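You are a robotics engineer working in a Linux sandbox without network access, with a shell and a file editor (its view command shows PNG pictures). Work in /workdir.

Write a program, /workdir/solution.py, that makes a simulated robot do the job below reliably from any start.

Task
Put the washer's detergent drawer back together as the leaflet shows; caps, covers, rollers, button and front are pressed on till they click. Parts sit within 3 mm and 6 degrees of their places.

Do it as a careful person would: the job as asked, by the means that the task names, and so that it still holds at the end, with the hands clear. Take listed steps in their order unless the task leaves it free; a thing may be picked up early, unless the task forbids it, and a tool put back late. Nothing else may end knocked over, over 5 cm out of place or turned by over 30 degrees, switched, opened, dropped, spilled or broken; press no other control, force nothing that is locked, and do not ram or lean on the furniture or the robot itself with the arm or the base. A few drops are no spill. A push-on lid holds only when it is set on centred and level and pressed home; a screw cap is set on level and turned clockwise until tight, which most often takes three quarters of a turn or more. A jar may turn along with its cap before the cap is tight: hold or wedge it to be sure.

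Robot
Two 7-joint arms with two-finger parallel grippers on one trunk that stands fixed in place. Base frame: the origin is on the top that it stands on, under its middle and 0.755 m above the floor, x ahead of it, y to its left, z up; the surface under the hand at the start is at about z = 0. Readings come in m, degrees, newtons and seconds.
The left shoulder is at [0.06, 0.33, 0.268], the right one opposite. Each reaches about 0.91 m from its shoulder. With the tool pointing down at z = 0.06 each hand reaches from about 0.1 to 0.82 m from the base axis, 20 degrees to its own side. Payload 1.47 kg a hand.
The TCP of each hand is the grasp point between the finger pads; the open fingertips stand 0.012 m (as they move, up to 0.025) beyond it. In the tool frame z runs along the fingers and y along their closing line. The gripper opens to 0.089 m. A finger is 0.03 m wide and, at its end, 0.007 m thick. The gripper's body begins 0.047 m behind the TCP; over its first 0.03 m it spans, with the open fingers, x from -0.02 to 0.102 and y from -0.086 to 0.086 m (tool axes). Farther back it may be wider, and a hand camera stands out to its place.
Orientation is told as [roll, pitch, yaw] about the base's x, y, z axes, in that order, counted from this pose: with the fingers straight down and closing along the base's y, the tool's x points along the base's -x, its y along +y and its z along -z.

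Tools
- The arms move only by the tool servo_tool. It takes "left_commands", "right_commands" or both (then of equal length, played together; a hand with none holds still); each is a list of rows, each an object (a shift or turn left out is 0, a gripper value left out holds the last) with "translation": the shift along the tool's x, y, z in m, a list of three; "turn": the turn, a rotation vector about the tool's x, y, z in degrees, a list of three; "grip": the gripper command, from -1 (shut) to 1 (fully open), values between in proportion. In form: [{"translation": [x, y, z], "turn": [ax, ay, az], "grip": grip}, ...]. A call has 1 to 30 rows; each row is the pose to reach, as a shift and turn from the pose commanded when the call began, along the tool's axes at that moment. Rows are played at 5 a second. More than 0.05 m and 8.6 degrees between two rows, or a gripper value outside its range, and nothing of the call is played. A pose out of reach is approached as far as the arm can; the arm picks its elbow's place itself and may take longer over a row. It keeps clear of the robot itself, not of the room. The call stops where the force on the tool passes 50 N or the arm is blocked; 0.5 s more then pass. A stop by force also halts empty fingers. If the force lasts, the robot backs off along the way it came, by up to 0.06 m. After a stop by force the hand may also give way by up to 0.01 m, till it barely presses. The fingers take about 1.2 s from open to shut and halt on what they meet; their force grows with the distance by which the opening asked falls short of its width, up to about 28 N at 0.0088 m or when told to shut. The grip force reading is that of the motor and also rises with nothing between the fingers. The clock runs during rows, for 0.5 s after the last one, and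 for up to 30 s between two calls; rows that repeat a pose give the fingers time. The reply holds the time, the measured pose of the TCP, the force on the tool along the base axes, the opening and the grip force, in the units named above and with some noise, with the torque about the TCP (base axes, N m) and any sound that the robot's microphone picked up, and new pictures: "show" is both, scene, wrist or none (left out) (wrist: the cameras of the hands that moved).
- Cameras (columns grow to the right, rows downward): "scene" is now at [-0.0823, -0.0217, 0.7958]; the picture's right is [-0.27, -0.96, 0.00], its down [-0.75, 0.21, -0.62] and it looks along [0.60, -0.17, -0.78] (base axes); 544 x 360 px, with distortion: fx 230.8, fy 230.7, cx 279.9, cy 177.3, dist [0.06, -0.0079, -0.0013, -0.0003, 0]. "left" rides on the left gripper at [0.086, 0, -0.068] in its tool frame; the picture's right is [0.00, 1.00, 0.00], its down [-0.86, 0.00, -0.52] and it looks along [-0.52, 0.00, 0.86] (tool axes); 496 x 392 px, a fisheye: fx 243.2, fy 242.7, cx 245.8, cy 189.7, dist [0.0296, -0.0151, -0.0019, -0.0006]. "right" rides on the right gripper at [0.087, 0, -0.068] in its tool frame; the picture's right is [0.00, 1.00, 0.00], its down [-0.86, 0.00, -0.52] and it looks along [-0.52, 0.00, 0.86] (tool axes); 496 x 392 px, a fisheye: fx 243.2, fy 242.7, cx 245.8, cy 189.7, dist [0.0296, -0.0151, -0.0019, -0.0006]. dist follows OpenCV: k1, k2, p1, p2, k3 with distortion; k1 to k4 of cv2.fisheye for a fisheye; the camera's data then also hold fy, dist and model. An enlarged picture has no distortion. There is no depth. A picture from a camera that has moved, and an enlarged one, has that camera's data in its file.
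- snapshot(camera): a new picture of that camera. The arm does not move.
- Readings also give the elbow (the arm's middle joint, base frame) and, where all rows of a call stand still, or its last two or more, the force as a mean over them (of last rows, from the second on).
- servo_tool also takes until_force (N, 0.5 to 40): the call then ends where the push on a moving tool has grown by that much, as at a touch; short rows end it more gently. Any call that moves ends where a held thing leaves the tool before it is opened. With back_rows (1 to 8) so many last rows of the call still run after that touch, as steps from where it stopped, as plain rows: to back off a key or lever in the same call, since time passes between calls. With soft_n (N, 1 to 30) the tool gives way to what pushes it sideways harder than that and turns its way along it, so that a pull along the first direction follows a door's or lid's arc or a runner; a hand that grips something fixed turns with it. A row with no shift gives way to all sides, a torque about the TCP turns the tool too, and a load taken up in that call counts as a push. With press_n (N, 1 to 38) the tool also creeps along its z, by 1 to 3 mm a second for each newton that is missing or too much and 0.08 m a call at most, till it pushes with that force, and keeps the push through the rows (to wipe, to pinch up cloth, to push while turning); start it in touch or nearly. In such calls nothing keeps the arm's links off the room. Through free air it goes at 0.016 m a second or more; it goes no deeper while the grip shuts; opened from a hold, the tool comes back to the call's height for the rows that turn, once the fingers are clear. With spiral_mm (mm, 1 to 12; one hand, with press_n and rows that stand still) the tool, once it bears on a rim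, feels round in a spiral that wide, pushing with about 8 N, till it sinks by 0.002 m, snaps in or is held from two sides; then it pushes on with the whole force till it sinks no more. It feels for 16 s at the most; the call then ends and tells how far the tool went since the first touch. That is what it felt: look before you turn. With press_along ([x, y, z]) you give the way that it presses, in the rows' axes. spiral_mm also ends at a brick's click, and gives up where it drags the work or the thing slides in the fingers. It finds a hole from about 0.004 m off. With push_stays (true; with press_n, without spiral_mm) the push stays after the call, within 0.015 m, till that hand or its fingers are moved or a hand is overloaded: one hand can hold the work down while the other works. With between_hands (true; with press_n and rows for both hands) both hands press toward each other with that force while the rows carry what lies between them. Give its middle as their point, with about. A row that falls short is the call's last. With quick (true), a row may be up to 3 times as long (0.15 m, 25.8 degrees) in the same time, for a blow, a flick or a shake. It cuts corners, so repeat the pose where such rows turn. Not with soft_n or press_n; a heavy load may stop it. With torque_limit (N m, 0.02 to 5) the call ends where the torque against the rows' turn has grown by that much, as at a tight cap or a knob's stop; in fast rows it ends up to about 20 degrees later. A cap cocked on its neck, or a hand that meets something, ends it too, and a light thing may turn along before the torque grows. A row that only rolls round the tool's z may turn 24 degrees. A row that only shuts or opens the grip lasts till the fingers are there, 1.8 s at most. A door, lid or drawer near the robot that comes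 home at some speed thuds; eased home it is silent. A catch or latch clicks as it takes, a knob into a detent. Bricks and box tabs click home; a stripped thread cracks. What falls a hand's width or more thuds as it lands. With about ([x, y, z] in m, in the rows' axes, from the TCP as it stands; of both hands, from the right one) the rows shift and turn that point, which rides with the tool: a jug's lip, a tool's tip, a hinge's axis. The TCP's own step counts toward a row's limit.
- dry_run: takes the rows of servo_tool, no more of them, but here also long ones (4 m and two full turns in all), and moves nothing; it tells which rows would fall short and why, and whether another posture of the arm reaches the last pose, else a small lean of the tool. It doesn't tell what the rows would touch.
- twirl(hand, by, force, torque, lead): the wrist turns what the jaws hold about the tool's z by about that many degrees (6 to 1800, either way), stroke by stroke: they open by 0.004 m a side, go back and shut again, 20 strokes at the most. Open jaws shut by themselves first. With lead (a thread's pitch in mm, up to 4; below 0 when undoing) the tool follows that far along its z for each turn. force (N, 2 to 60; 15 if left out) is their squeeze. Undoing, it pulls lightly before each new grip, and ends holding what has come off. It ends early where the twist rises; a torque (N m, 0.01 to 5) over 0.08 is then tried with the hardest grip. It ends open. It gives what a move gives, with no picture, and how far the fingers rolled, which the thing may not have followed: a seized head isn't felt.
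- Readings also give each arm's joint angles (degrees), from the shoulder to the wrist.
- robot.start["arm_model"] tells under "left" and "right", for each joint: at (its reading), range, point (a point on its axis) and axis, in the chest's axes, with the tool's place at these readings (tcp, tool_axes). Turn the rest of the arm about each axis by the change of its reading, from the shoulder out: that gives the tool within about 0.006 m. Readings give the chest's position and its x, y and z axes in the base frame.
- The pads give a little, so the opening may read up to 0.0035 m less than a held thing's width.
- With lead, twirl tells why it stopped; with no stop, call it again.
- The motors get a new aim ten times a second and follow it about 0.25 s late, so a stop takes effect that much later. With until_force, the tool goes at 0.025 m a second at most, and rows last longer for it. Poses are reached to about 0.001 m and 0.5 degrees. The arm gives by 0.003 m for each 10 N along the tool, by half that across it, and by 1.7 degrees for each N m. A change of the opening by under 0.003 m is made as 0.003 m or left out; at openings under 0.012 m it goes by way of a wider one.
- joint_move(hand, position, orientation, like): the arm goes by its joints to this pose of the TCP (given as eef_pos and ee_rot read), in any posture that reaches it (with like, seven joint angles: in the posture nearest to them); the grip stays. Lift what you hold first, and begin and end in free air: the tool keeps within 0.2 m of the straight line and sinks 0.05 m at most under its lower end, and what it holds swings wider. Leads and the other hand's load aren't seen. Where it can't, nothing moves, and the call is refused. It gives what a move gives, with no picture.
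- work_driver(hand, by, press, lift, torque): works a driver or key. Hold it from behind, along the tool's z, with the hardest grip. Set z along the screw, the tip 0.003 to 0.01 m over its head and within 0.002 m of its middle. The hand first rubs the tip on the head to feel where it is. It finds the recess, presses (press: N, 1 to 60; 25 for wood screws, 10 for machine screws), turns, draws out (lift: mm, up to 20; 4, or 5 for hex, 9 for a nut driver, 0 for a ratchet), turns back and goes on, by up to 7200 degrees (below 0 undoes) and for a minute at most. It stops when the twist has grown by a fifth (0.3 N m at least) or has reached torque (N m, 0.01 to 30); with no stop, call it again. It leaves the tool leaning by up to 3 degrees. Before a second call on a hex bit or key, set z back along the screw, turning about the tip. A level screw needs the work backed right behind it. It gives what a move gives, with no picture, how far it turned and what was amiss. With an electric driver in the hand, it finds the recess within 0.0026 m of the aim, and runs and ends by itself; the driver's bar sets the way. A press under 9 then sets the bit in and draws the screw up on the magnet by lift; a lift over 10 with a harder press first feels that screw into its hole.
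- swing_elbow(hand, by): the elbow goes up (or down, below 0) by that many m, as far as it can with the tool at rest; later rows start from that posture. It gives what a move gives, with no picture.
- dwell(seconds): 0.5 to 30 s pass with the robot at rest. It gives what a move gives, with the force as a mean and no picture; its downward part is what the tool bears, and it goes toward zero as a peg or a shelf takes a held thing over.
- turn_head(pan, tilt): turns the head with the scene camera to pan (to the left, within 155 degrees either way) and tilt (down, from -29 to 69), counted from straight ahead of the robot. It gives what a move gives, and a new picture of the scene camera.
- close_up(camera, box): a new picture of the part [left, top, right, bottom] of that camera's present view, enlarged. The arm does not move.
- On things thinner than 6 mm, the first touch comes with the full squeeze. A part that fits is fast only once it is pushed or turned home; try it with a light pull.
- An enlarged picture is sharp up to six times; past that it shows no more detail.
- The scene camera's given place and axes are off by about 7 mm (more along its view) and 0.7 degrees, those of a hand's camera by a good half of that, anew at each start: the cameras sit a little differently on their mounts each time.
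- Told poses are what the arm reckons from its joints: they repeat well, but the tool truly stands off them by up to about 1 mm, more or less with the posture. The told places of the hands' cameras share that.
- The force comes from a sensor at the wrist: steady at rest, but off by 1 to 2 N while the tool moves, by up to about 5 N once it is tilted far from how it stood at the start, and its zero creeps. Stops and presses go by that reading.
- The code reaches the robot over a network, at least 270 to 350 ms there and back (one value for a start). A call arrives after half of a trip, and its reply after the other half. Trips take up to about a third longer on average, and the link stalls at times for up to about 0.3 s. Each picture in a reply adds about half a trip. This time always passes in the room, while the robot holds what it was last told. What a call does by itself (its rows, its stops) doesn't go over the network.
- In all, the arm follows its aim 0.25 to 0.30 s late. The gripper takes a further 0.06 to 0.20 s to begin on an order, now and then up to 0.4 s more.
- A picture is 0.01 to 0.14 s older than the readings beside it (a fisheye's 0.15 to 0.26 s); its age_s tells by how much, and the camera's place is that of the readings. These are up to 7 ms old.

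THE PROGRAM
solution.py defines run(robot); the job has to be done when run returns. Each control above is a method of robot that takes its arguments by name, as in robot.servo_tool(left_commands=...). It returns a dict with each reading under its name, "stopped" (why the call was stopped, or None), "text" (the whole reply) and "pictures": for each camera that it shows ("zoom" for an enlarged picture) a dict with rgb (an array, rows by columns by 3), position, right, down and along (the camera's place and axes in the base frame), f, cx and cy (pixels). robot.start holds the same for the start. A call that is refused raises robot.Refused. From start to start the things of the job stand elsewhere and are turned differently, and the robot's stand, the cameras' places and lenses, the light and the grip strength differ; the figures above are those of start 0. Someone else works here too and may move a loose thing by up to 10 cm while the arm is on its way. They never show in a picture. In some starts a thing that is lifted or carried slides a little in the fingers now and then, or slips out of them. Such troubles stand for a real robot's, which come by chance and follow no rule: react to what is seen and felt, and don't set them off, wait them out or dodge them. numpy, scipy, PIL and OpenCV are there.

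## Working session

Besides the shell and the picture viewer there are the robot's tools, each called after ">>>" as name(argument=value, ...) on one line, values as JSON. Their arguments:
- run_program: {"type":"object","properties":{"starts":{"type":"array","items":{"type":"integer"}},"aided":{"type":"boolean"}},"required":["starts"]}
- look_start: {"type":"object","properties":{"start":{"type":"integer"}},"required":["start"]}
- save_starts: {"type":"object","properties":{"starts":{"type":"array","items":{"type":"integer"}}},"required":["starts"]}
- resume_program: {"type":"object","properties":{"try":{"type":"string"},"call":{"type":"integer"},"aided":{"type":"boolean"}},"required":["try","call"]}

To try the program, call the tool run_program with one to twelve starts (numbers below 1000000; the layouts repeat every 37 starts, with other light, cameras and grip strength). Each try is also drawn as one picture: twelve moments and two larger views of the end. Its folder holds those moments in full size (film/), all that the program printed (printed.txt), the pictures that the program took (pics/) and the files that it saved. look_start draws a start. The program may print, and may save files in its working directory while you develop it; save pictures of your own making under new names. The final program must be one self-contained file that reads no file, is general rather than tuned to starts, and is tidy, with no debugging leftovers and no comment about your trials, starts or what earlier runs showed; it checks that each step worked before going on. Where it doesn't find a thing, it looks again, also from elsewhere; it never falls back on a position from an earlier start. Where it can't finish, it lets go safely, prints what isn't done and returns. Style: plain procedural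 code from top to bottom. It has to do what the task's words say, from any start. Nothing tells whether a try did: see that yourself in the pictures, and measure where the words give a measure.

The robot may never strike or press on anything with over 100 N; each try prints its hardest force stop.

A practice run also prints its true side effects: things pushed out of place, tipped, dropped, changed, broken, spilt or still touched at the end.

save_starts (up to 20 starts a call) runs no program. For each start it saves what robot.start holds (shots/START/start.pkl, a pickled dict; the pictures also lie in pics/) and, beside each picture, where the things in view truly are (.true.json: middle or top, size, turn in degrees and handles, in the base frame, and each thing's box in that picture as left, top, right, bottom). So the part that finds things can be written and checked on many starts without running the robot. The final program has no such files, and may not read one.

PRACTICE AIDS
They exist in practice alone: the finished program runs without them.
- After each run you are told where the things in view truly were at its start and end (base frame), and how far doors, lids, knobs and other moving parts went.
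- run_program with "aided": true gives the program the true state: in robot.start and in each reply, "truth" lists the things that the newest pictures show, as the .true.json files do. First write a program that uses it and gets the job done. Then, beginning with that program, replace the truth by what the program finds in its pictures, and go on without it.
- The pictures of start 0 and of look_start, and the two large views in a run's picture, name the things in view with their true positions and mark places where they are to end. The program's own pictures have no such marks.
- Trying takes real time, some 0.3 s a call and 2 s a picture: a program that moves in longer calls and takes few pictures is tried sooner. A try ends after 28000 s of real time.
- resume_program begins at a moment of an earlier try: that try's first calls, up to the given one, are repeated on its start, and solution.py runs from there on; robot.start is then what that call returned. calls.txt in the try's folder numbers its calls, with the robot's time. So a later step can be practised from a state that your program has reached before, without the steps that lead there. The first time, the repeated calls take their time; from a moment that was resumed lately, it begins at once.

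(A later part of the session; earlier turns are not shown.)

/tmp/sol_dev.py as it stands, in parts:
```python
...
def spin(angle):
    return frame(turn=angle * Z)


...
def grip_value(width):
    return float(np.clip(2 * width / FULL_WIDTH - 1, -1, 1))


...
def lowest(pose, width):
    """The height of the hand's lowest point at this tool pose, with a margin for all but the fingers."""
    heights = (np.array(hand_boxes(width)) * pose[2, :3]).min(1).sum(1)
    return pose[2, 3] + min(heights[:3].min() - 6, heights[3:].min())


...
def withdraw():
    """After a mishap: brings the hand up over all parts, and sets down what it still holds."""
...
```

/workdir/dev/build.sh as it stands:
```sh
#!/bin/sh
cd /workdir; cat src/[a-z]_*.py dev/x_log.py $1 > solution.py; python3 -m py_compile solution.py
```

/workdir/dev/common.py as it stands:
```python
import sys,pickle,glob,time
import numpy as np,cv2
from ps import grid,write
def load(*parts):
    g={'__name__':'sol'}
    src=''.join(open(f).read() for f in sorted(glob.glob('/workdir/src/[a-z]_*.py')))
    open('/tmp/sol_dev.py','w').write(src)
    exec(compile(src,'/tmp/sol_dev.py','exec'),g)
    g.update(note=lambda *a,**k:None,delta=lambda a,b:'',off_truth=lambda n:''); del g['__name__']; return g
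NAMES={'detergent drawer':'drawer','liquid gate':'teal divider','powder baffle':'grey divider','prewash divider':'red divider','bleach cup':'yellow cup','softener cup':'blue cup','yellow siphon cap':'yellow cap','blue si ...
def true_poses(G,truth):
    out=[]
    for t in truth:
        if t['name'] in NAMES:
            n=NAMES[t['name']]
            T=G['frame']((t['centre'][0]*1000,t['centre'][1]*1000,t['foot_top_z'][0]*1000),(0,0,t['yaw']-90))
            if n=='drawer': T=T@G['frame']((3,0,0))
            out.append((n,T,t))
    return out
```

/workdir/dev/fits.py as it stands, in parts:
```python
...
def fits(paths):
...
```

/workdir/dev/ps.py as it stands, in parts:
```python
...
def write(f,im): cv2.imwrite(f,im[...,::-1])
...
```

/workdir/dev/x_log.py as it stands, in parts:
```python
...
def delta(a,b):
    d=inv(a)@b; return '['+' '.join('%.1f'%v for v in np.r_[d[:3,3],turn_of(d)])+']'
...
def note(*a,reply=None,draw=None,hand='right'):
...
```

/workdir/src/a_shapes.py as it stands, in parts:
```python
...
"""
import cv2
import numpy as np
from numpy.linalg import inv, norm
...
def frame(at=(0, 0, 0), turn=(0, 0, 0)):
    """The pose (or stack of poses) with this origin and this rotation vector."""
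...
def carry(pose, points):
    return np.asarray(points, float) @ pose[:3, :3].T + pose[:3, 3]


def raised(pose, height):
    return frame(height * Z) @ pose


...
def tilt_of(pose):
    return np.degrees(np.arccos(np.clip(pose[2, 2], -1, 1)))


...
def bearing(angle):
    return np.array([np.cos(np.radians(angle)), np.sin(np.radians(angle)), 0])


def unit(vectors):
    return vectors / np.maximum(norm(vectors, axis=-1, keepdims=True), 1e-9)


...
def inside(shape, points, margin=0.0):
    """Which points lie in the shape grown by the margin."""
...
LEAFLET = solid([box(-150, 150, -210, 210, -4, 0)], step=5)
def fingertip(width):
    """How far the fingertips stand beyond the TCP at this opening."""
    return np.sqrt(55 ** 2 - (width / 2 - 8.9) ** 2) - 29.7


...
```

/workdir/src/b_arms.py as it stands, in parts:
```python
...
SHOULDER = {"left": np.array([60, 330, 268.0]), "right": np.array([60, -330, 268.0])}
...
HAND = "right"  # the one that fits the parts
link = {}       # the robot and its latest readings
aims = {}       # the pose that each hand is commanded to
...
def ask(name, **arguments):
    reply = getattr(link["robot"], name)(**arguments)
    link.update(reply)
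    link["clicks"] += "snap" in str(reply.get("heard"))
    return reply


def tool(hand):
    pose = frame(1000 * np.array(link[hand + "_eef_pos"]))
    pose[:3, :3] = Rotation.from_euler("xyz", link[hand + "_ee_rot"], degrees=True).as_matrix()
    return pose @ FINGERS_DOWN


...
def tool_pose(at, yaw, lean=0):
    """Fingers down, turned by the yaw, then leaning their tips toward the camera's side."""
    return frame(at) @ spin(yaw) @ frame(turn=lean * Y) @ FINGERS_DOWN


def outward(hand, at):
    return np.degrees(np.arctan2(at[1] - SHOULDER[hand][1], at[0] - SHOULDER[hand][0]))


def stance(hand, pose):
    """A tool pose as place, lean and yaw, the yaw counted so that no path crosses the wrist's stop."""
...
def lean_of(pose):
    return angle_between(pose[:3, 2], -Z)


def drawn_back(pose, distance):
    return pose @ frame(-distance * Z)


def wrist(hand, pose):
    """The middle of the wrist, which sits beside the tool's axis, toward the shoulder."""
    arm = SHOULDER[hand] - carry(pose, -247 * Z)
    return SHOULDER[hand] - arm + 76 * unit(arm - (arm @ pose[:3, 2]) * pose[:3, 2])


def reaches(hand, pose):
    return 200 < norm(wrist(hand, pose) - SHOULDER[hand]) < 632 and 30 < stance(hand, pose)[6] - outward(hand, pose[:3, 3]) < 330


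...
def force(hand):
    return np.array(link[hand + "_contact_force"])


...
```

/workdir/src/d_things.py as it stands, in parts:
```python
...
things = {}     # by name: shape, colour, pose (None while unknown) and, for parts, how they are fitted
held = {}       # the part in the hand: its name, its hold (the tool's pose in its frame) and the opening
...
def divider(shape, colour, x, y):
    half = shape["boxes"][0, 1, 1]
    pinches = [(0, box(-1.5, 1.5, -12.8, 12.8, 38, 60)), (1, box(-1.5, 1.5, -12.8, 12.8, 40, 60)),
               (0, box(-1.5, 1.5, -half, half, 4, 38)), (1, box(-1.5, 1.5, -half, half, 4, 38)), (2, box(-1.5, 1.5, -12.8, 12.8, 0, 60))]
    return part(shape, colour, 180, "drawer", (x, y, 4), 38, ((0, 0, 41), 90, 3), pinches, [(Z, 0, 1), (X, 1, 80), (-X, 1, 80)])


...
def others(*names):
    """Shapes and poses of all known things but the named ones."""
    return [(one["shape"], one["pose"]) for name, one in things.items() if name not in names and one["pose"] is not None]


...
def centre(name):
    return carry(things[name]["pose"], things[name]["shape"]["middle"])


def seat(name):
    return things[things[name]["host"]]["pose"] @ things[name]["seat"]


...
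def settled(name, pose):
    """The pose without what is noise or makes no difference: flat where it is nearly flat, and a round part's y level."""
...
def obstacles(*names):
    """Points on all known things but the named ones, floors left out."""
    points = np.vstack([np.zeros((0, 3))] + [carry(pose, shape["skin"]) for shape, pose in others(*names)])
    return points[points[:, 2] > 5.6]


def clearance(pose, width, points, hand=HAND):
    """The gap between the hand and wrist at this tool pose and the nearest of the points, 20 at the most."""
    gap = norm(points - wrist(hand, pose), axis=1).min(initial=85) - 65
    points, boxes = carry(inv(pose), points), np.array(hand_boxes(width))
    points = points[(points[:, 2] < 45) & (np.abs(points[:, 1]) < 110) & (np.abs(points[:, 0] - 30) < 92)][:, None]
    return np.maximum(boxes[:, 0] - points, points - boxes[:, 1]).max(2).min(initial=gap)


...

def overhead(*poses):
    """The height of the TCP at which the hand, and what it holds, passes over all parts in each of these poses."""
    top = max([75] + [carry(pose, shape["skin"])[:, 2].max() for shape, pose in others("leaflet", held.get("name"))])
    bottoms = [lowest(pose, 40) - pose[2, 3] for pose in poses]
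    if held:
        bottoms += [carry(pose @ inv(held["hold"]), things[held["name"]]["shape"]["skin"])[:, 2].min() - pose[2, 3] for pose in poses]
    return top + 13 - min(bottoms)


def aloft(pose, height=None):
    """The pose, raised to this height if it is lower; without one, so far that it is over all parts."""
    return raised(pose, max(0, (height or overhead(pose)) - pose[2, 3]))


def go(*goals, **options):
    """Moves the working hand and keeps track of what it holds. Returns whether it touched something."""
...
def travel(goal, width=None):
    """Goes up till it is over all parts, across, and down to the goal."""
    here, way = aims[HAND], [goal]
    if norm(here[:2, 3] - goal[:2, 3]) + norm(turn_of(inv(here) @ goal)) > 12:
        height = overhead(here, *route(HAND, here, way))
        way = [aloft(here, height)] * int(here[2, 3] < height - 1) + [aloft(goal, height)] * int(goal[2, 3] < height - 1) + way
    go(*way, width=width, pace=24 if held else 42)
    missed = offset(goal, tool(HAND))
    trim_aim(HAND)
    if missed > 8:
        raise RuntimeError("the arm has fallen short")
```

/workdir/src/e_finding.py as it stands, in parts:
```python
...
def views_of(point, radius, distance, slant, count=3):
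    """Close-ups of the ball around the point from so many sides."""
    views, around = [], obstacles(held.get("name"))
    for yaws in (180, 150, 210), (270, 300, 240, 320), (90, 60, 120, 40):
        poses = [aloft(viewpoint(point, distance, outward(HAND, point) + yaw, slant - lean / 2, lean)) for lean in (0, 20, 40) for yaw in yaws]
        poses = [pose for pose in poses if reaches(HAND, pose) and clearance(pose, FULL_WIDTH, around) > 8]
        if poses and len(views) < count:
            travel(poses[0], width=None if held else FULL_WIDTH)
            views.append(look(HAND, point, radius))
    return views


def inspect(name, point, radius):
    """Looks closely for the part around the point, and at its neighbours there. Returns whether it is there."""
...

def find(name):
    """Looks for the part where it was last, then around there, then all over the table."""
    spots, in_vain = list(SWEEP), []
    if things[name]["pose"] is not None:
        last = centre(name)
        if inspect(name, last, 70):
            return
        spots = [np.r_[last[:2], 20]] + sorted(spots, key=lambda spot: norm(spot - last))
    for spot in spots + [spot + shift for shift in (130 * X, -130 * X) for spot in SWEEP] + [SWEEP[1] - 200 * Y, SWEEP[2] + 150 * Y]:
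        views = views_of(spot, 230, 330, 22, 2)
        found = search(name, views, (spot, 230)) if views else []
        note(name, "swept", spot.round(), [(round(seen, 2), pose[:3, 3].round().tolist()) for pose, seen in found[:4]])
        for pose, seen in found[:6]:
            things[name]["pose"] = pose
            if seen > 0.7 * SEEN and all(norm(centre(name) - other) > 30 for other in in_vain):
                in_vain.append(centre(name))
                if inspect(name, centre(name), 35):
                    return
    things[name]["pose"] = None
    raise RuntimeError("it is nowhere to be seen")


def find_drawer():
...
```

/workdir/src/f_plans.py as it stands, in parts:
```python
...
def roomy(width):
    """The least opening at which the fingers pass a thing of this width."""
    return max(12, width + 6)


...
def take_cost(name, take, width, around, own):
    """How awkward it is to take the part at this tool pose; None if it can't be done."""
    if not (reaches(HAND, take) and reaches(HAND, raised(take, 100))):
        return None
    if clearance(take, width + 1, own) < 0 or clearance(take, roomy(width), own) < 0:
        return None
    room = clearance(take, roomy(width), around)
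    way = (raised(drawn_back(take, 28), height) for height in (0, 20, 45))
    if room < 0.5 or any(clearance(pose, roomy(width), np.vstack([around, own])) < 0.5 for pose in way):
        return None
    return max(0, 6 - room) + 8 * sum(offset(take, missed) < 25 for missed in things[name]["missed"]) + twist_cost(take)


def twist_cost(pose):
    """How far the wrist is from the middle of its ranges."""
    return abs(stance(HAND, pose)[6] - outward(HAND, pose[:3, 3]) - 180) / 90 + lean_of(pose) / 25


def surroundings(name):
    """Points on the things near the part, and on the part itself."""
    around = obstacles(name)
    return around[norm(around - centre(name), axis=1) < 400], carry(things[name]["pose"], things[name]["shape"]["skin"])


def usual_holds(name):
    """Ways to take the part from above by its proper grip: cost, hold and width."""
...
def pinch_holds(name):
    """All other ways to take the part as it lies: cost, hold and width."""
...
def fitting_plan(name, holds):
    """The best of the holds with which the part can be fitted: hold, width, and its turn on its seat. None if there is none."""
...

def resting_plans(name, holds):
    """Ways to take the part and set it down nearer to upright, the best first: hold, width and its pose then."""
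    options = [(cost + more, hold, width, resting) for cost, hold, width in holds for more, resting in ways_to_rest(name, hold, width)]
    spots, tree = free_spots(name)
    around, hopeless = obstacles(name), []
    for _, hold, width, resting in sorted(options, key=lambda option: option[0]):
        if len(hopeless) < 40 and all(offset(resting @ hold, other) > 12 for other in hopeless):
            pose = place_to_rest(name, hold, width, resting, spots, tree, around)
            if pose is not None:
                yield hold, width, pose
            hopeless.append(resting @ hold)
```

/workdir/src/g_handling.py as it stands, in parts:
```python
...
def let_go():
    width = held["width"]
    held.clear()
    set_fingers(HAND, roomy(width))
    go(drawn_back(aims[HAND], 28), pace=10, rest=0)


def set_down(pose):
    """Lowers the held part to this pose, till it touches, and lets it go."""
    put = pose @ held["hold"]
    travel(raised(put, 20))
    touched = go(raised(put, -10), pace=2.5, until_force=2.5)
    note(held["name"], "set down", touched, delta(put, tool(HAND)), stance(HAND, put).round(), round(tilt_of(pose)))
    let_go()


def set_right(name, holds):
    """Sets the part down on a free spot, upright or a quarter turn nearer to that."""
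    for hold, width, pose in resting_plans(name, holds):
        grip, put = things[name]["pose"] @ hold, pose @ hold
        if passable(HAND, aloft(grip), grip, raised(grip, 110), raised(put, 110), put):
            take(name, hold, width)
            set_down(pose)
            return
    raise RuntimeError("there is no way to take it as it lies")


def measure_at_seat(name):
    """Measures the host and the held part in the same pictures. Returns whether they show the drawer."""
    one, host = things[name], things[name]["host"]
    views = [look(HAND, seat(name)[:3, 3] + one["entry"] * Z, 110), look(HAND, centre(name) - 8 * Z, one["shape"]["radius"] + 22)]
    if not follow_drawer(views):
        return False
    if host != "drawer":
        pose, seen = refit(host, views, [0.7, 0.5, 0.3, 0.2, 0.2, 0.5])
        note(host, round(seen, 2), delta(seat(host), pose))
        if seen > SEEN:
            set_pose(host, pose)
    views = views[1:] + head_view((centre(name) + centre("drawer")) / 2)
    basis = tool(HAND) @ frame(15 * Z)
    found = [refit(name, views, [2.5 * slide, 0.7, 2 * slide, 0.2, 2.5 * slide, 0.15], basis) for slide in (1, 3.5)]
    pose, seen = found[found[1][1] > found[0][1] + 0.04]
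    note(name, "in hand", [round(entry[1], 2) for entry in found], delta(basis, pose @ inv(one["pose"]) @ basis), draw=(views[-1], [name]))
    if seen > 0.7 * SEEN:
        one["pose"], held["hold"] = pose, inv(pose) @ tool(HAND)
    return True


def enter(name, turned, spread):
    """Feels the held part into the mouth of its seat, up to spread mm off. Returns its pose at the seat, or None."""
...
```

View /workdir/runs/027_start9/d039.png

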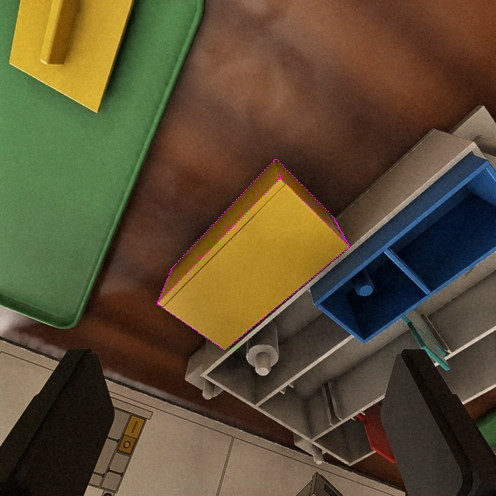

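```bash
cd /workdir; cp -r src /tmp/src_before_props; python3 - <<'E'
import re
def sub(p,a,b,n=1):
    s=open('src/'+p).read(); assert s.count(a)>=1,(p,a); 
    if n: assert s.count(a)==n,(p,a,s.count(a))
    open('src/'+p,'w').write(s.replace(a,b))
sub('b_arms.py','''def reaches(hand, pose):
    return 200 < norm(wrist(hand, pose) - SHOULDER[hand]) < 632 and 30 < stance(hand, pose)[6] - outward(hand, pose[:3, 3]) < 330
''','''def raised_elbow(hand, pose):
    """Where the elbow is at this tool pose if it is as high as it can be."""
    upper_arm, forearm, arm = 297, 352, wrist(hand, pose) - SHOULDER[hand]
    along = min(upper_arm, (upper_arm ** 2 - forearm ** 2 + arm @ arm) / (2 * norm(arm)))
    return SHOULDER[hand] + along * unit(arm) + np.sqrt(upper_arm ** 2 - along ** 2) * unit(Z * (arm @ arm) - arm[2] * arm)
''')
sub('d_things.py','''def overhead(*poses):''','''def leaflet_gap(pose, elbow):
    """How near the arm's middle line comes to the leaflet at this tool pose, with the elbow at this place."""
    if things["leaflet"]["pose"] is None:
        return np.inf
    arm = np.linspace([SHOULDER[HAND], wrist(HAND, pose)], [elbow, elbow], 10).reshape(-1, 3)
    arm, (low, high) = carry(inv(things["leaflet"]["pose"]), arm), LEAFLET["boxes"][0]
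    return norm(arm - arm.clip(low, high), axis=1).min()


def reaches(pose):
    """Whether the working hand can take this pose, with the arm clear of the leaflet."""
    return (200 < norm(wrist(HAND, pose) - SHOULDER[HAND]) < 632 and 30 < stance(HAND, pose)[6] - outward(HAND, pose[:3, 3]) < 330
            and leaflet_gap(pose, raised_elbow(HAND, pose)) > 45)


def overhead(*poses):''')
sub('d_things.py','''    here, way = aims[HAND], [goal]
''','''    here, way = aims[HAND], [goal]
    droop = 1000 * np.array(link[HAND + "_elbow"]) - raised_elbow(HAND, here)
    if norm(droop) > 60 and leaflet_gap(goal, raised_elbow(HAND, goal) + droop) < 65:
        ask("swing_elbow", hand=HAND, by=0.3)
        note("SWUNG", droop.round(), (1000 * np.array(link[HAND + "_elbow"]) - raised_elbow(HAND, here)).round(), delta(here, tool(HAND)), link["text"][-200:].replace("\\n", " "))
''')
for p in ('e_finding.py','f_plans.py','g_handling.py'): sub(p,'reaches(HAND, ','reaches(',0)
sub('d_things.py','[(Z, 0, 1), (X, 1, 80), (-X, 1, 80)])','[(X, 1, 80), (-X, 1, 80)])')
sub('f_plans.py','''    room = clearance(take, roomy(width), around)
''','''    room = min(clearance(take, gape, around) for gape in (width, roomy(width)))
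''')
sub('f_plans.py','''def resting_plans(name, holds):
    """Ways to take the part and set it down nearer to upright, the best first: hold, width and its pose then."""
''','''def propping_plans(name, holds):
    """Ways to lean a divider on a wall in the drawer, its tab standing out over the rim, the best first: hold, width and its pose then."""
    around, options = obstacles(name), []
    props = [things["drawer"]["pose"] @ frame((60, side * wall, 42), -side * way * tilt * X)
             @ frame((0, -1.5 * side * way, -38 / np.cos(np.radians(tilt))), turn * Z)
             for side in (-1, 1) for wall, way in ((28, 1), (31, -1), (75, 1)) for tilt in (22, 29, 36) for turn in (90, 270)]
    props = [pose for pose in props if not any(inside(shape, carry(inv(place), carry(pose, things[name]["shape"]["skin"])), 4).any()
                                               for shape, place in others(name, "drawer"))]
    for cost, hold, width in holds:
        options += [(cost + twist_cost(pose @ hold) + drop / 3 + abs(tilt_of(pose) - 27) / 10, hold, width, raised(pose, drop))
                    for pose in props if lean_of(pose @ hold) < 66 for drop in (3, 8, 14)]
    for _, hold, width, pose in sorted(options, key=lambda option: option[0])[:1500]:
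        put = pose @ hold
        if reaches(put) and all(clearance(near, roomy(width), around) > 2 for near in (put, raised(put, 15), drawn_back(put, 28))):
            yield hold, width, pose


def resting_plans(name, holds):
    """Ways to take the part and set it down nearer to upright, the best first: hold, width and its pose then."""
    if "divider" in name:
        yield from islice(propping_plans(name, holds), 40)
''')
sub('a_shapes.py','import cv2\n','from itertools import islice\n\nimport cv2\n')
s=open('src/f_plans.py').read()
s+='''

def way_out(name):
    """The shift along the floor, 40 mm at the most, that gives the part most room without taking it toward the table's edges."""
    around, own = surroundings(name)
    tree, options = cKDTree(around[:, :2]), []
    for angle in range(0, 360, 20):
        shifts = np.outer(np.arange(0, 41, 5), bearing(angle))
        rooms = [np.sort(tree.query((own + shift)[:, :2])[0])[:len(own) // 10].mean() for shift in shifts]
        last = np.argmax(np.r_[np.diff(rooms) < -0.3, True])
        options.append((rooms[last] - abs((centre(name) + shifts[last] - centre("drawer"))[0]) / 6, shifts[last]))
    return max(options, key=lambda option: option[0])[1]
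'''
open('src/f_plans.py','w').write(s)
sub('g_handling.py','''    """Lowers the held part to this pose, till it touches, and lets it go."""
    put = pose @ held["hold"]
    travel(raised(put, 20))
    touched = go(raised(put, -10), pace=2.5, until_force=2.5)
    note(held["name"], "set down", touched, delta(put, tool(HAND)), stance(HAND, put).round(), round(tilt_of(pose)))
    let_go()
''','''    """Lowers the held part to this pose, till it touches, and lets it go. A divider isn't pushed on: held by its edges, it would spring out."""
    put = pose @ held["hold"]
    travel(raised(put, 20))
    go(raised(put, 0 if "divider" in held["name"] else -10), pace=2.5, until_force=2.5)
    note(held["name"], "set down", delta(put, tool(HAND)), stance(HAND, put).round(), round(tilt_of(pose)))
    let_go()


def drag(name):
    """Presses the shut fingers on the part and draws it to where it has more room."""
    (around, own), shift = surroundings(name), way_out(name)
    tops = own[own[:, 2] > own[:, 2].max() - 2]
    spot = tops[norm((tops - centre(name))[:, :2], axis=1).argmin()] + fingertip(0) * Z
    poses = [pose for pose in (tool_pose(spot, yaw, lean) for lean in (0, 20) for yaw in range(0, 360, 15))
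             if reaches(pose) and all(clearance(frame(share * shift) @ pose, 0, around) > 1 for share in (0, 0.5, 1))]
    if not poses or not shift.any():
        raise RuntimeError("there is no way to take it as it lies")
    top = min(poses, key=twist_cost)
    travel(aloft(top), width=0)
    if go(raised(top, 12), pace=10, rest=0, until_force=8) or not go(raised(top, -5), pace=2.5, until_force=3.5):
        raise RuntimeError("the fingers haven't come down on it")
    note(name, "drag", shift.round(), delta(top, tool(HAND)), force(HAND))
    go(frame(shift) @ aims[HAND], pace=4, until_force=7)
    note(name, "dragged", delta(top, tool(HAND)), force(HAND))
    things[name]["pose"] = frame((tool(HAND) - top)[:3, 3] * [1, 1, 0]) @ things[name]["pose"]
    go(raised(aims[HAND], 25), pace=8, rest=0)
''')
sub('g_handling.py','''    """Sets the part down on a free spot, upright or a quarter turn nearer to that."""''','''    """Sets the part down on a free spot, upright or nearer to that. If it can't be taken as it lies, drags it clear."""''')
sub('g_handling.py','''            set_down(pose)
            return
    raise RuntimeError("there is no way to take it as it lies")
''','''            set_down(pose)
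            return
    drag(name)
''')
sub('g_handling.py','''                find(name)
''','''                if not find(name):
                    print(f"{name}: it is nowhere to be seen")
                    return False
''')
sub('e_finding.py','''then all over the table."""''','''then all over the table. Returns whether it is found."""''')
sub('e_finding.py','''        if inspect(name, last, 70):
            return
''','''        if inspect(name, last, 70):
            return True
''')
sub('e_finding.py','''                    return
    things[name]["pose"] = None
    raise RuntimeError("it is nowhere to be seen")
''','''                    return True
    things[name]["pose"] = None
    return False
''')
E
grep -n "reaches(" src/h_leaflet.py src/z_run.py; cat > dev/t_prop.py <<'E'
from fits import *
run,name=sys.argv[1],sys.argv[2]; n=0
for f in fits([f'/workdir/runs/{run}/calls.pkl']):
    if f['name']==name and not f['held'] and tilt_of(f['pose'])>80 and f['seen']>0.4:
        things[name]['pose']=settled(name,f['pose'])
        t0=time.time(); holds=list(pinch_holds(name)); print(f['call'],centre(name).round(),len(holds),round(time.time()-t0,1),'way out',way_out(name).round())
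        for i,(hold,width,pose) in enumerate(resting_plans(name,holds)):
            print('   ',stance(HAND,things[name]['pose']@hold).round(),width,stance(HAND,pose@hold).round(),round(tilt_of(pose)),(inv(things['drawer']['pose'])@pose)[:3,3].round(),round(time.time()-t0,1))
            if i==0 and tilt_of(pose)<60:
                old=things[name]['pose']; things[name]['pose']=settled(name,raised(pose,4-carry(pose,things[name]['shape']['skin'])[:,2].min()))
                pl=fitting_plan(name,usual_holds(name)); u=pl is not None; pl=pl or fitting_plan(name,list(pinch_holds(name)))
                print('      then',u,pl and (stance(HAND,things[name]['pose']@pl[0]).round(),pl[1],pl[0][:3,3].round(),stance(HAND,seat(name)@pl[2]@pl[0]).round())); things[name]['pose']=old
            if i>0: break
        n+=1
        if n>4: break
E
cd dev; python3 t_prop.py 027_start9 "grey divider"; python3 t_prop.py 027_start12 "red divider"
```

```text
77 [ 449. -308.    8.] 21 1.7 way out [27. 22.  0.]
    [ 431. -297.   33.  -16.  -11.    0.  165.] 25.6 [ 585. -131.   64.  -48.   10.    0.  258.] 29 [60. 53.  8.] 2.3
      then False (array([ 578., -167.,   72.,   28.,   -6.,    0.,  168.]), np.float64(3.0), array([-0., -0., 76.]), array([ 447., -155.,   80.,   -0.,   -0.,    0.,  258.]))
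    [ 419. -294.   30.  -12.    4.    0.  163.] 25.6 [ 565. -226.   74.   63.  -14.    0.   78.] 29 [ 60. -53.   8.] 9.2
102 [ 429. -279.    2.] 24 1.8 way out [ 9. -3.  0.]
    [ 402. -279.   26.    0.    0.   -0.  181.] 25.6 [ 584. -138.   68.  -53.   11.    0.  258.] 36 [60. 60.  8.] 2.2
      then False (array([ 577., -168.,   67.,   35.,   -7.,    0.,  168.]), np.float64(3.0), array([-0., -0., 76.]), array([ 447., -155.,   80.,   -0.,   -0.,    0.,  258.]))
    [ 396. -279.   26.    0.    0.   -0.  181.] 25.6 [ 583. -141.   74.  -53.   11.    0.  258.] 36 [60. 60.  8.] 9.6
127 [ 430. -280.    2.] 22 1.9 way out [ 5. -2.  0.]
    [ 403. -280.   26.   -0.   -0.    0.  180.] 25.6 [ 584. -138.   68.  -53.   11.    0.  258.] 36 [60. 60.  8.] 2.2
      then False (array([ 577., -168.,   67.,   35.,   -7.,    0.,  168.]), np.float64(3.0), array([ 0., -0., 76.]), array([ 447., -155.,   80.,   -0.,   -0.,    0.,  258.]))
    [ 397. -280.   26.   -0.   -0.    0.  180.] 25.6 [ 583. -141.   73.  -53.   11.    0.  258.] 36 [60. 60.  8.] 9.3
152 [ 431. -280.    2.] 22 1.7 way out [ 5. -2.  0.]
    [ 404. -279.   26.    0.   -0.    0.  180.] 25.6 [ 584. -138.   68.  -53.   11.    0.  258.] 36 [60. 60.  8.] 2.0
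      then False (array([ 578., -168.,   67.,   35.,   -7.,    0.,  168.]), np.float64(3.0), array([-0., -0., 76.]), array([ 447., -156.,   80.,   -0.,   -0.,    0.,  258.]))
    [ 398. -279.   26.    0.   -0.    0.  180.] 25.6 [ 583. -142.   74.  -53.   11.    0.  258.] 36 [60. 60.  8.] 9.1
177 [ 431. -280.    2.] 22 1.8 way out [ 5. -2.  0.]
    [ 404. -280.   26.    0.   -0.    0.  180.] 25.6 [ 584. -138.   68.  -53.   11.    0.  258.] 36 [60. 60.  8.] 2.1
      then False (array([ 578., -168.,   67.,   35.,   -7.,    0.,  168.]), np.float64(3.0), array([ 0.,  0., 76.]), array([ 447., -155.,   80.,   -0.,   -0.,    0.,  258.]))
    [ 398. -280.   26.    0.   -0.    0.  180.] 25.6 [ 583. -141.   73.  -53.   11.    0.  258.] 36 [60. 60.  8.] 9.2
54 [ 469. -276.    2.] 22 2.4 way out [40.  0.  0.]
    [ 466. -281.   21.    0.    0.   -0.  239.] 60.0 [ 535. -277.   22.   -0.    0.    0.  240.] 90 [  45. -139.    1.] 3.2
    [ 477. -280.   24.    0.   -0.    0.  149.] 42.3 [ 577. -276.   24.   -0.   -0.    0.  150.] 90 [  77. -142.    1.] 3.3
79 [ 540. -272.    2.] 43 2.1 way out [-40.   0.   0.]
    [ 536. -277.   21.    0.    0.   -0.  240.] 60.0 [ 543. -277.   21.   -0.    0.    0.  240.] 90 [  53. -140.    1.] 4.1
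    [ 547. -276.   24.    0.   -0.    0.  150.] 42.3 [ 617. -276.   24.   -0.   -0.    0.  150.] 90 [ 116. -145.    1.] 4.2
104 [ 547. -271.    2.] 53 1.9 way out [-40.   0.   0.]
    [ 544. -277.   21.    0.    0.   -0.  240.] 60.0 [ 550. -277.   21.    0.   -0.    0.  240.] 90 [  61. -141.    1.] 4.4
    [ 555. -276.   24.   -0.    0.    0.  150.] 42.3 [ 593. -276.   24.   -0.   -0.    0.  150.] 90 [  93. -143.    1.] 4.6
127 [ 549. -273.    2.] 58 1.8 way out [-40.   0.   0.]
    [ 546. -279.   21.    0.    0.   -0.  240.] 60.0 [ 551. -277.   21.    0.   -0.    0.  240.] 90 [  61. -141.    1.] 4.4
    [ 546. -279.   21.    0.    0.   -0.   60.] 60.0 [ 554. -278.   21.    0.    0.   -0.   90.] 90 [  66. -126.    1.] 4.6
152 [ 555. -271.    2.] 52 1.9 way out [-40.   0.   0.]
    [ 551. -277.   21.    0.    0.   -0.  240.] 60.0 [ 551. -277.   21.    0.   -0.    0.  240.] 90 [  61. -141.    1.] 4.3
    [ 551. -277.   21.    0.    0.   -0.   60.] 60.0 [ 554. -278.   21.    0.   -0.    0.   90.] 90 [  66. -126.    1.] 4.4
```

```bash
cd /workdir/dev; cat > t_prop2.py <<'E'
from fits import *
run,name,call=sys.argv[1],sys.argv[2],int(sys.argv[3])
for f in fits([f'/workdir/runs/{run}/calls.pkl']):
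    if f['name']==name and f['call']==call:
        things[name]['pose']=settled(name,f['pose']); around=obstacles(name)
        print(things['drawer']['pose'][:3,3].round(), things[name]['pose'].round(2))
        holds=list(pinch_holds(name))
        for c,h,w in holds:
            if w<50: print(round(c,1),w,h[:3,3].round(),h[:3,2].round(2),h[:3,0].round(2))
        c,hold,width=min((h for h in holds if h[2]<30),key=lambda h:h[0])
        for side in (-1,1):
          for wall,way in ((28, 1), (31, -1), (75, 1)):
            for tilt in (29,36):
              for turn in (90,270):
                pose=things["drawer"]["pose"] @ frame((60, side * wall, 42), -side * way * tilt * X)@ frame((0, -1.5 * side * way, -38 / np.cos(np.radians(tilt))), turn * Z)
                put=pose@hold
                if lean_of(put)<66: print(side*wall,tilt,stance(HAND,put).round(),round(norm(wrist(HAND,put)-SHOULDER[HAND])),round(leaflet_gap(put,raised_elbow(HAND,put))),reaches(put),[round(clearance(raised(put,d),roomy(width),around),1) for d in (3,8,14,25)])
        break
E
python3 t_prop2.py 027_start12 "red divider" 104
```

```text
[ 507. -151.   -0.] [[ 0.0000e+00  5.0000e-01 -8.7000e-01  5.7276e+02]
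 [ 0.0000e+00  8.7000e-01  5.0000e-01 -2.8644e+02]
 [ 1.0000e+00 -0.0000e+00  0.0000e+00  1.5000e+00]
 [ 0.0000e+00  0.0000e+00  0.0000e+00  1.0000e+00]]
10.6 25.6 [28. -0. 44.] [-0.91 -0.    0.42] [ 0.42 -0.    0.91]
12.5 25.6 [28. -0. 51.] [-0.91 -0.    0.42] [ 0.42 -0.    0.91]
9.8 25.6 [28. -0. 38.] [-0.82 -0.    0.57] [ 0.57 -0.    0.82]
12.5 25.6 [28.  0. 46.] [-0.82 -0.    0.57] [ 0.57 -0.    0.82]
10.8 25.6 [26.  0. 36.] [-0.57 -0.    0.82] [ 0.82 -0.    0.57]
9.5 25.6 [28. -0. 44.] [-0.91 -0.    0.42] [-0.42  0.   -0.91]
11.4 25.6 [28. -0. 51.] [-0.91 -0.    0.42] [-0.42  0.   -0.91]
6.0 42.3 [23. -0. 21.] [-1. -0. -0.] [-0. -0.  1.]
7.0 42.3 [23. -0. 14.] [-1. -0. -0.] [-0. -0.  1.]
7.9 42.3 [23. -0. 28.] [-1. -0. -0.] [-0. -0.  1.]
8.2 42.3 [23. -0.  8.] [-1. -0. -0.] [-0. -0.  1.]
10.4 42.3 [26. -0. 14.] [-0.97 -0.    0.26] [ 0.26 -0.    0.97]
8.6 42.3 [26. -0. 21.] [-0.97 -0.    0.26] [ 0.26 -0.    0.97]
9.6 42.3 [26. -0. 28.] [-0.97 -0.    0.26] [ 0.26 -0.    0.97]
10.5 42.3 [26. -0. 21.] [-0.97  0.   -0.26] [-0.26 -0.    0.97]
10.4 42.3 [26. -0. 14.] [-0.97  0.   -0.26] [-0.26 -0.    0.97]
12.5 42.3 [27. -0.  8.] [-0.91 -0.    0.42] [ 0.42 -0.    0.91]
12.0 42.3 [27. -0. 16.] [-0.91 -0.    0.42] [ 0.42 -0.    0.91]
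8.9 42.3 [27. -0. 23.] [-0.91 -0.    0.42] [ 0.42 -0.    0.91]
12.9 42.3 [27. -0. 10.] [-0.82 -0.    0.57] [ 0.57 -0.    0.82]
10.0 42.3 [27. -0. 18.] [-0.82 -0.    0.57] [ 0.57 -0.    0.82]
4.8 42.3 [23. -0. 21.] [-1. -0. -0.] [ 0.  0. -1.]
6.7 42.3 [23. -0. 28.] [-1. -0. -0.] [ 0.  0. -1.]
5.8 42.3 [23. -0. 14.] [-1. -0. -0.] [ 0.  0. -1.]
7.0 42.3 [23. -0.  8.] [-1. -0. -0.] [ 0.  0. -1.]
9.3 42.3 [26. -0. 21.] [-0.97  0.   -0.26] [ 0.26  0.   -0.97]
9.2 42.3 [26. -0. 14.] [-0.97  0.   -0.26] [ 0.26  0.   -0.97]
9.2 42.3 [26. -0. 14.] [-0.97 -0.    0.26] [-0.26  0.   -0.97]
7.4 42.3 [26. -0. 21.] [-0.97 -0.    0.26] [-0.26  0.   -0.97]
8.4 42.3 [26. -0. 28.] [-0.97 -0.    0.26] [-0.26  0.   -0.97]
10.7 42.3 [27. -0. 19.] [-0.91  0.   -0.42] [ 0.42  0.   -0.91]
11.3 42.3 [27. -0.  8.] [-0.91 -0.    0.42] [-0.42  0.   -0.91]
10.8 42.3 [27. -0. 16.] [-0.91 -0.    0.42] [-0.42  0.   -0.91]
7.7 42.3 [27. -0. 23.] [-0.91 -0.    0.42] [-0.42  0.   -0.91]
11.7 42.3 [27. -0. 10.] [-0.82 -0.    0.57] [-0.57  0.   -0.82]
10.9 42.3 [27. -0. 18.] [-0.82 -0.    0.57] [-0.57  0.   -0.82]
```

```bash
cd /workdir; python3 - <<'E'
s=open('src/f_plans.py').read()
a=s.index('def propping_plans'); b=s.index('def resting_plans')
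s=s[:a]+'''def props(name):
    """Poses at which a divider leans on a wall in the drawer, with its tab standing out over the rim."""
    for wall, way in (28, 1), (31, -1), (75, 1), (-28, -1), (-31, 1), (-75, -1):
        for tilt in 22, 29, 36:
            pose = things["drawer"]["pose"] @ frame((60, wall, 42), -way * tilt * X) @ frame((0, -1.5 * way, -38 / np.cos(np.radians(tilt))))
            skin = carry(pose @ spin(90), things[name]["shape"]["skin"])
            if not any(inside(shape, carry(inv(place), skin), 4).any() for shape, place in others(name, "drawer")):
                yield from (pose @ spin(90), pose @ spin(270))


def propping_plans(name, holds):
    """Ways to take a divider and prop it up, the best first: hold, width and its pose when it is let go."""
    around, plans = obstacles(name), []
    options = [(cost + twist_cost(pose @ hold) + abs(tilt_of(pose) - 27) / 10, hold, width, pose) for pose in props(name)
               for cost, hold, width in holds if lean_of(pose @ hold) < 66 and lowest(pose @ hold, width) > 5]
    for cost, hold, width, pose in sorted(options, key=lambda option: option[0]):
        put = pose @ hold
        if len(plans) < 40 and reaches(put):
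            clear = (drop for drop in (3, 8, 14, 20) if all(
                clearance(raised(near, drop), roomy(width), around) > 2 for near in (put, raised(put, 15), drawn_back(put, 28))))
            plans += [(cost + drop / 3, hold, width, raised(pose, drop)) for drop in islice(clear, 1)]
    return [plan[1:] for plan in sorted(plans, key=lambda plan: plan[0])]


'''+s[b:]
s=s.replace('yield from islice(propping_plans(name, holds), 40)','yield from propping_plans(name, holds)')
open('src/f_plans.py','w').write(s)
E
cd dev;  python3 t_prop.py 027_start12 "red divider"; python3 t_prop.py 027_start9 "grey divider" | head -8
```

```text
54 [ 469. -276.    2.] 22 2.6 way out [40.  0.  0.]
    [ 466. -281.   21.    0.    0.   -0.  239.] 60.0 [ 535. -277.   22.   -0.    0.    0.  240.] 90 [  45. -139.    1.] 3.0
    [ 477. -280.   24.    0.   -0.    0.  149.] 42.3 [ 577. -276.   24.   -0.   -0.    0.  150.] 90 [  77. -142.    1.] 3.1
79 [ 540. -272.    2.] 43 2.2 way out [-40.   0.   0.]
    [ 536. -277.   21.    0.    0.   -0.  240.] 60.0 [ 543. -277.   21.   -0.    0.    0.  240.] 90 [  53. -140.    1.] 2.9
    [ 547. -276.   24.    0.   -0.    0.  150.] 42.3 [ 617. -276.   24.   -0.   -0.    0.  150.] 90 [ 116. -145.    1.] 3.1
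104 [ 547. -271.    2.] 53 2.0 way out [-40.   0.   0.]
    [ 544. -277.   21.    0.    0.   -0.  240.] 60.0 [ 550. -277.   21.    0.   -0.    0.  240.] 90 [  61. -141.    1.] 2.6
    [ 555. -276.   24.   -0.    0.    0.  150.] 42.3 [ 593. -276.   24.   -0.   -0.    0.  150.] 90 [  93. -143.    1.] 2.7
127 [ 549. -273.    2.] 58 1.7 way out [-40.   0.   0.]
    [ 551. -274.   27.   -8.  -13.    0.  150.] 42.3 [562. -82.  63. -39.  -3.   0. 275.] 36 [60. 60. 25.] 2.4
      then False (array([ 566., -131.,   67.,   36.,    3.,   -0.,  185.]), np.float64(3.0), array([ 0., -0., 76.]), array([ 457., -208.,   80.,   -0.,   -0.,    0.,  275.]))
    [ 551. -274.   27.   -8.  -13.    0.  150.] 42.3 [ 567. -141.   63.  -39.   -3.    0.  275.] 36 [60.  1. 25.] 7.9
152 [ 555. -271.    2.] 52 2.0 way out [-40.   0.   0.]
    [ 551. -277.   21.    0.    0.   -0.  240.] 60.0 [ 551. -277.   21.    0.   -0.    0.  240.] 90 [  61. -141.    1.] 2.7
    [ 551. -277.   21.    0.    0.   -0.   60.] 60.0 [ 554. -278.   21.    0.   -0.    0.   90.] 90 [  66. -126.    1.] 2.8
77 [ 449. -308.    8.] 21 1.8 way out [27. 22.  0.]
    [ 431. -297.   33.  -16.  -11.    0.  165.] 25.6 [ 585. -131.   64.  -48.   10.    0.  258.] 29 [60. 53.  8.] 2.1
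      then False (array([ 578., -167.,   72.,   28.,   -6.,    0.,  168.]), np.float64(3.0), array([-0., -0., 76.]), array([ 447., -155.,   80.,   -0.,   -0.,    0.,  258.]))
    [ 431. -297.   33.  -16.  -11.    0.  165.] 25.6 [ 585. -131.   64.  -41.    9.    0.  258.] 36 [60. 60.  8.] 9.2
102 [ 429. -279.    2.] 24 1.9 way out [ 9. -3.  0.]
    [ 396. -279.   26.    0.    0.   -0.  181.] 25.6 [ 583. -141.   74.  -53.   11.    0.  258.] 36 [60. 60.  8.] 2.2
      then False (array([ 577., -168.,   67.,   35.,   -7.,    0.,  168.]), np.float64(3.0), array([-0., -0., 76.]), array([ 447., -155.,   80.,   -0.,   -0.,    0.,  258.]))
    [ 396. -279.   26.    0.    0.   -0.  181.] 25.6 [ 565. -224.   73.   53.  -12.    0.   78.] 36 [ 60. -60.   8.] 9.5
```

```bash
cd /workdir/dev; sed -i 's/        c,hold,width=min((h for h in holds if h\[2\]<30),key=lambda h:h\[0\])/        c,hold,width=[h for h in holds if 40<h[2]<50 and abs(h[1][2,3]-28)<1 and h[1][2,0]>0.99][0]/; s/            if w<50: print.*/            pass/' t_prop2.py; python3 t_prop2.py 027_start12 "red divider" 104
```

```text
[ 507. -151.   -0.] [[ 0.0000e+00  5.0000e-01 -8.7000e-01  5.7276e+02]
 [ 0.0000e+00  8.7000e-01  5.0000e-01 -2.8644e+02]
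 [ 1.0000e+00 -0.0000e+00  0.0000e+00  1.5000e+00]
 [ 0.0000e+00  0.0000e+00  0.0000e+00  1.0000e+00]]
-28 29 [ 567. -145.   40.  -61.   -5.    0.   95.] 573 77 True [np.float64(-3.5), np.float64(-0.5), np.float64(-0.2), np.float64(4.3)]
-28 36 [ 567. -143.   41.  -54.   -5.    0.   95.] 560 89 True [np.float64(-1.4), np.float64(-0.2), np.float64(-0.2), np.float64(4.0)]
-31 29 [ 572. -206.   40.   61.    5.   -0.  275.] 473 95 True [np.float64(-2.5), np.float64(-2.5), np.float64(-0.2), np.float64(5.4)]
-31 36 [ 572. -208.   41.   54.    4.   -0.  275.] 465 102 True [np.float64(-3.3), np.float64(-2.0), np.float64(-0.2), np.float64(4.9)]
-75 29 [ 571. -192.   40.  -61.   -5.    0.   95.] 546 86 True [np.float64(-4.2), np.float64(-2.5), np.float64(-0.2), np.float64(3.6)]
-75 36 [ 571. -190.   41.  -54.   -5.    0.   95.] 534 95 True [np.float64(-3.3), np.float64(-2.0), np.float64(-0.2), np.float64(4.5)]
28 29 [ 567. -147.   40.   61.    5.   -0.  275.] 461 96 True [np.float64(-3.5), np.float64(-0.5), np.float64(-0.2), np.float64(4.4)]
28 36 [ 567. -149.   41.   54.    4.   -0.  275.] 454 102 True [np.float64(-1.4), np.float64(-0.2), np.float64(-0.2), np.float64(4.0)]
31 29 [562. -86.  40. -61.  -5.   0.  95.] 610 56 True [np.float64(-2.5), np.float64(-2.5), np.float64(-0.2), np.float64(5.4)]
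31 36 [562. -84.  41. -54.  -5.   0.  95.] 596 74 True [np.float64(-3.3), np.float64(-2.0), np.float64(-0.2), np.float64(4.9)]
75 29 [ 563. -100.   40.   61.    5.   -0.  275.] 456 97 True [np.float64(-4.2), np.float64(-2.5), np.float64(-0.2), np.float64(3.7)]
75 36 [ 564. -102.   41.   54.    4.   -0.  275.] 451 102 True [np.float64(-3.3), np.float64(-2.0), np.float64(-0.2), np.float64(4.5)]
```

```bash
cd /workdir; python3 - <<'E'
s=open('src/f_plans.py').read()
s=s.replace('''    for wall, way in (28, 1), (31, -1), (75, 1), (-28, -1), (-31, 1), (-75, -1):''','''    for x, wall, way in (60, 28, 1), (46, 31, -1), (46, 75, 1), (60, -28, -1), (46, -31, 1), (46, -75, -1):''').replace('frame((60, wall, 42)','frame((x, wall, 42)')
open('src/f_plans.py','w').write(s)
E
cd dev;  python3 t_prop.py 027_start12 "red divider"
cat > x_flat.py <<'E'

_ask2=ask; _dice=[None]; _DROPS={}
def ask(name,**k):
    if _dice[0] is None: _dice[0]=np.random.default_rng(int(abs(link['right_eef_pos'][1])*1e5)+_SEED)
    rows=k.get('right_commands') or []
    if name=='servo_tool' and held and len(rows)>=5 and 'until_force' not in k and _DROPS.get(held['name'],0)<1 and _dice[0].random()<_P:
        i=int(_dice[0].integers(len(rows)//2 if tool(HAND)[2,3]<100 else 1,len(rows)-1)); rows=[dict(r) for r in rows[:i+3]]
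        rows[i]['grip']=grip_value(min(88,held['width']+10)); _DROPS[held['name']]=1
        _ask2(name,right_commands=rows); note('CHAOS',held['name'],i,tool(HAND)[:3,3].round())
        r=_ask2(name,right_commands=[{'grip':grip_value(max(0,held['width']-5))}]*3)
        r=dict(r,stopped='chaos drop'); link.update(r); return r
    return _ask2(name,**k)
_fit_part=fit_part
def fit_part(name,in_doubt):
    if not any(w in name for w in _ONLY): raise RuntimeError('end of test')
    ok=_fit_part(name,in_doubt)
    if not ok:
        note('FAILED',name); print('FAILED',name); withdraw()
        if 'cup' in name: return False
        things[name]['fitted']=False
    return True
_SEED=2; _P=0.6; _ONLY=('divider',)
E
cd ..; dev/build.sh dev/x_flat.py && echo ok
```

```text
54 [ 469. -276.    2.] 22 2.5 way out [40.  0.  0.]
    [ 466. -281.   21.    0.    0.   -0.  239.] 60.0 [ 535. -277.   22.   -0.    0.    0.  240.] 90 [  45. -139.    1.] 2.9
    [ 477. -280.   24.    0.   -0.    0.  149.] 42.3 [ 577. -276.   24.   -0.   -0.    0.  150.] 90 [  77. -142.    1.] 3.1
79 [ 540. -272.    2.] 43 2.1 way out [-40.   0.   0.]
    [ 542. -273.   24.    0.   -0.    0.  330.] 42.3 [ 550. -101.   54.   61.    5.   -0.  275.] 29 [46. 53. 19.] 2.7
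      then False (array([546., -61.,  74., -35.,  -3.,   0.,  95.]), np.float64(25.6), array([ 4., -0., 77.]), array([ 461., -208.,   81.,    0.,   -6.,    0.,  185.]))
    [ 542. -273.   24.    0.   -0.    0.  330.] 42.3 [ 558. -207.   54.   61.    5.   -0.  275.] 29 [ 46. -53.  19.] 7.0
104 [ 547. -271.    2.] 53 2.0 way out [-40.   0.   0.]
    [ 549. -273.   24.   -0.    0.    0.  330.] 42.3 [ 549. -101.   54.   61.    5.   -0.  275.] 29 [46. 53. 19.] 2.6
      then False (array([546., -60.,  74., -35.,  -3.,   0.,  95.]), np.float64(25.6), array([ 4., -0., 77.]), array([ 461., -208.,   81.,    0.,   -6.,    0.,  185.]))
    [ 549. -273.   24.   -0.    0.    0.  330.] 42.3 [ 558. -207.   54.   61.    5.   -0.  275.] 29 [ 46. -53.  19.] 7.2
127 [ 549. -273.    2.] 58 1.9 way out [-40.   0.   0.]
    [ 552. -274.   24.   -0.    0.    0.  330.] 42.3 [ 550. -101.   54.   61.    5.   -0.  275.] 29 [46. 53. 19.] 2.8
      then False (array([546., -61.,  74., -35.,  -3.,   0.,  95.]), np.float64(25.6), array([ 4., -0., 77.]), array([ 461., -208.,   81.,    0.,   -6.,    0.,  185.]))
    [ 552. -274.   24.   -0.    0.    0.  330.] 42.3 [ 558. -207.   54.   61.    5.   -0.  275.] 29 [ 46. -53.  19.] 7.3
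152 [ 555. -271.    2.] 52 2.0 way out [-40.   0.   0.]
    [ 551. -277.   21.    0.    0.   -0.  240.] 60.0 [ 551. -277.   21.    0.   -0.    0.  240.] 90 [  61. -141.    1.] 2.7
    [ 551. -277.   21.    0.    0.   -0.   60.] 60.0 [ 554. -278.   21.    0.   -0.    0.   90.] 90 [  66. -126.    1.] 2.8
ok
```

```bash
cd /workdir; sed -i 's/for drop in (3, 8, 14, 20) if all(/for drop in range(3, 34, 6) if all(/' src/f_plans.py; cd dev; python3 t_prop.py 027_start12 "red divider" | grep -v then | cut -c1-150; cd ..; dev/build.sh dev/x_flat.py && echo ok
```

```text
54 [ 469. -276.    2.] 22 2.6 way out [40.  0.  0.]
    [ 477. -280.   24.    0.   -0.    0.  329.] 42.3 [ 550. -104.   55.   61.    5.   -0.  275.] 29 [46. 53. 26.] 2.9
    [ 477. -280.   24.    0.   -0.    0.  329.] 42.3 [ 559. -210.   55.   61.    5.   -0.  275.] 29 [ 46. -53.  26.] 7.4
79 [ 540. -272.    2.] 43 2.1 way out [-40.   0.   0.]
    [ 542. -273.   24.    0.   -0.    0.  330.] 42.3 [ 550. -101.   55.   61.    5.   -0.  275.] 29 [46. 53. 20.] 2.8
    [ 542. -273.   24.    0.   -0.    0.  330.] 42.3 [ 558. -207.   55.   61.    5.   -0.  275.] 29 [ 46. -53.  20.] 7.2
104 [ 547. -271.    2.] 53 1.9 way out [-40.   0.   0.]
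    [ 549. -273.   24.   -0.    0.    0.  330.] 42.3 [ 549. -101.   55.   61.    5.   -0.  275.] 29 [46. 53. 20.] 2.5
    [ 555. -276.   24.   -0.    0.    0.  330.] 42.3 [ 550. -104.   55.   61.    5.   -0.  275.] 29 [46. 53. 26.] 6.9
127 [ 549. -273.    2.] 58 1.9 way out [-40.   0.   0.]
    [ 552. -274.   24.   -0.    0.    0.  330.] 42.3 [ 550. -101.   55.   61.    5.   -0.  275.] 29 [46. 53. 20.] 2.5
    [ 552. -274.   24.   -0.    0.    0.  330.] 42.3 [ 558. -207.   55.   61.    5.   -0.  275.] 29 [ 46. -53.  20.] 6.9
152 [ 555. -271.    2.] 52 1.9 way out [-40.   0.   0.]
    [ 563. -275.   24.   -0.    0.    0.  330.] 42.3 [ 550. -104.   55.   61.    5.   -0.  275.] 29 [46. 53. 26.] 2.6
    [ 563. -275.   24.   -0.    0.    0.  330.] 42.3 [ 559. -210.   55.   61.    5.   -0.  275.] 29 [ 46. -53.  26.] 7.2
ok
```

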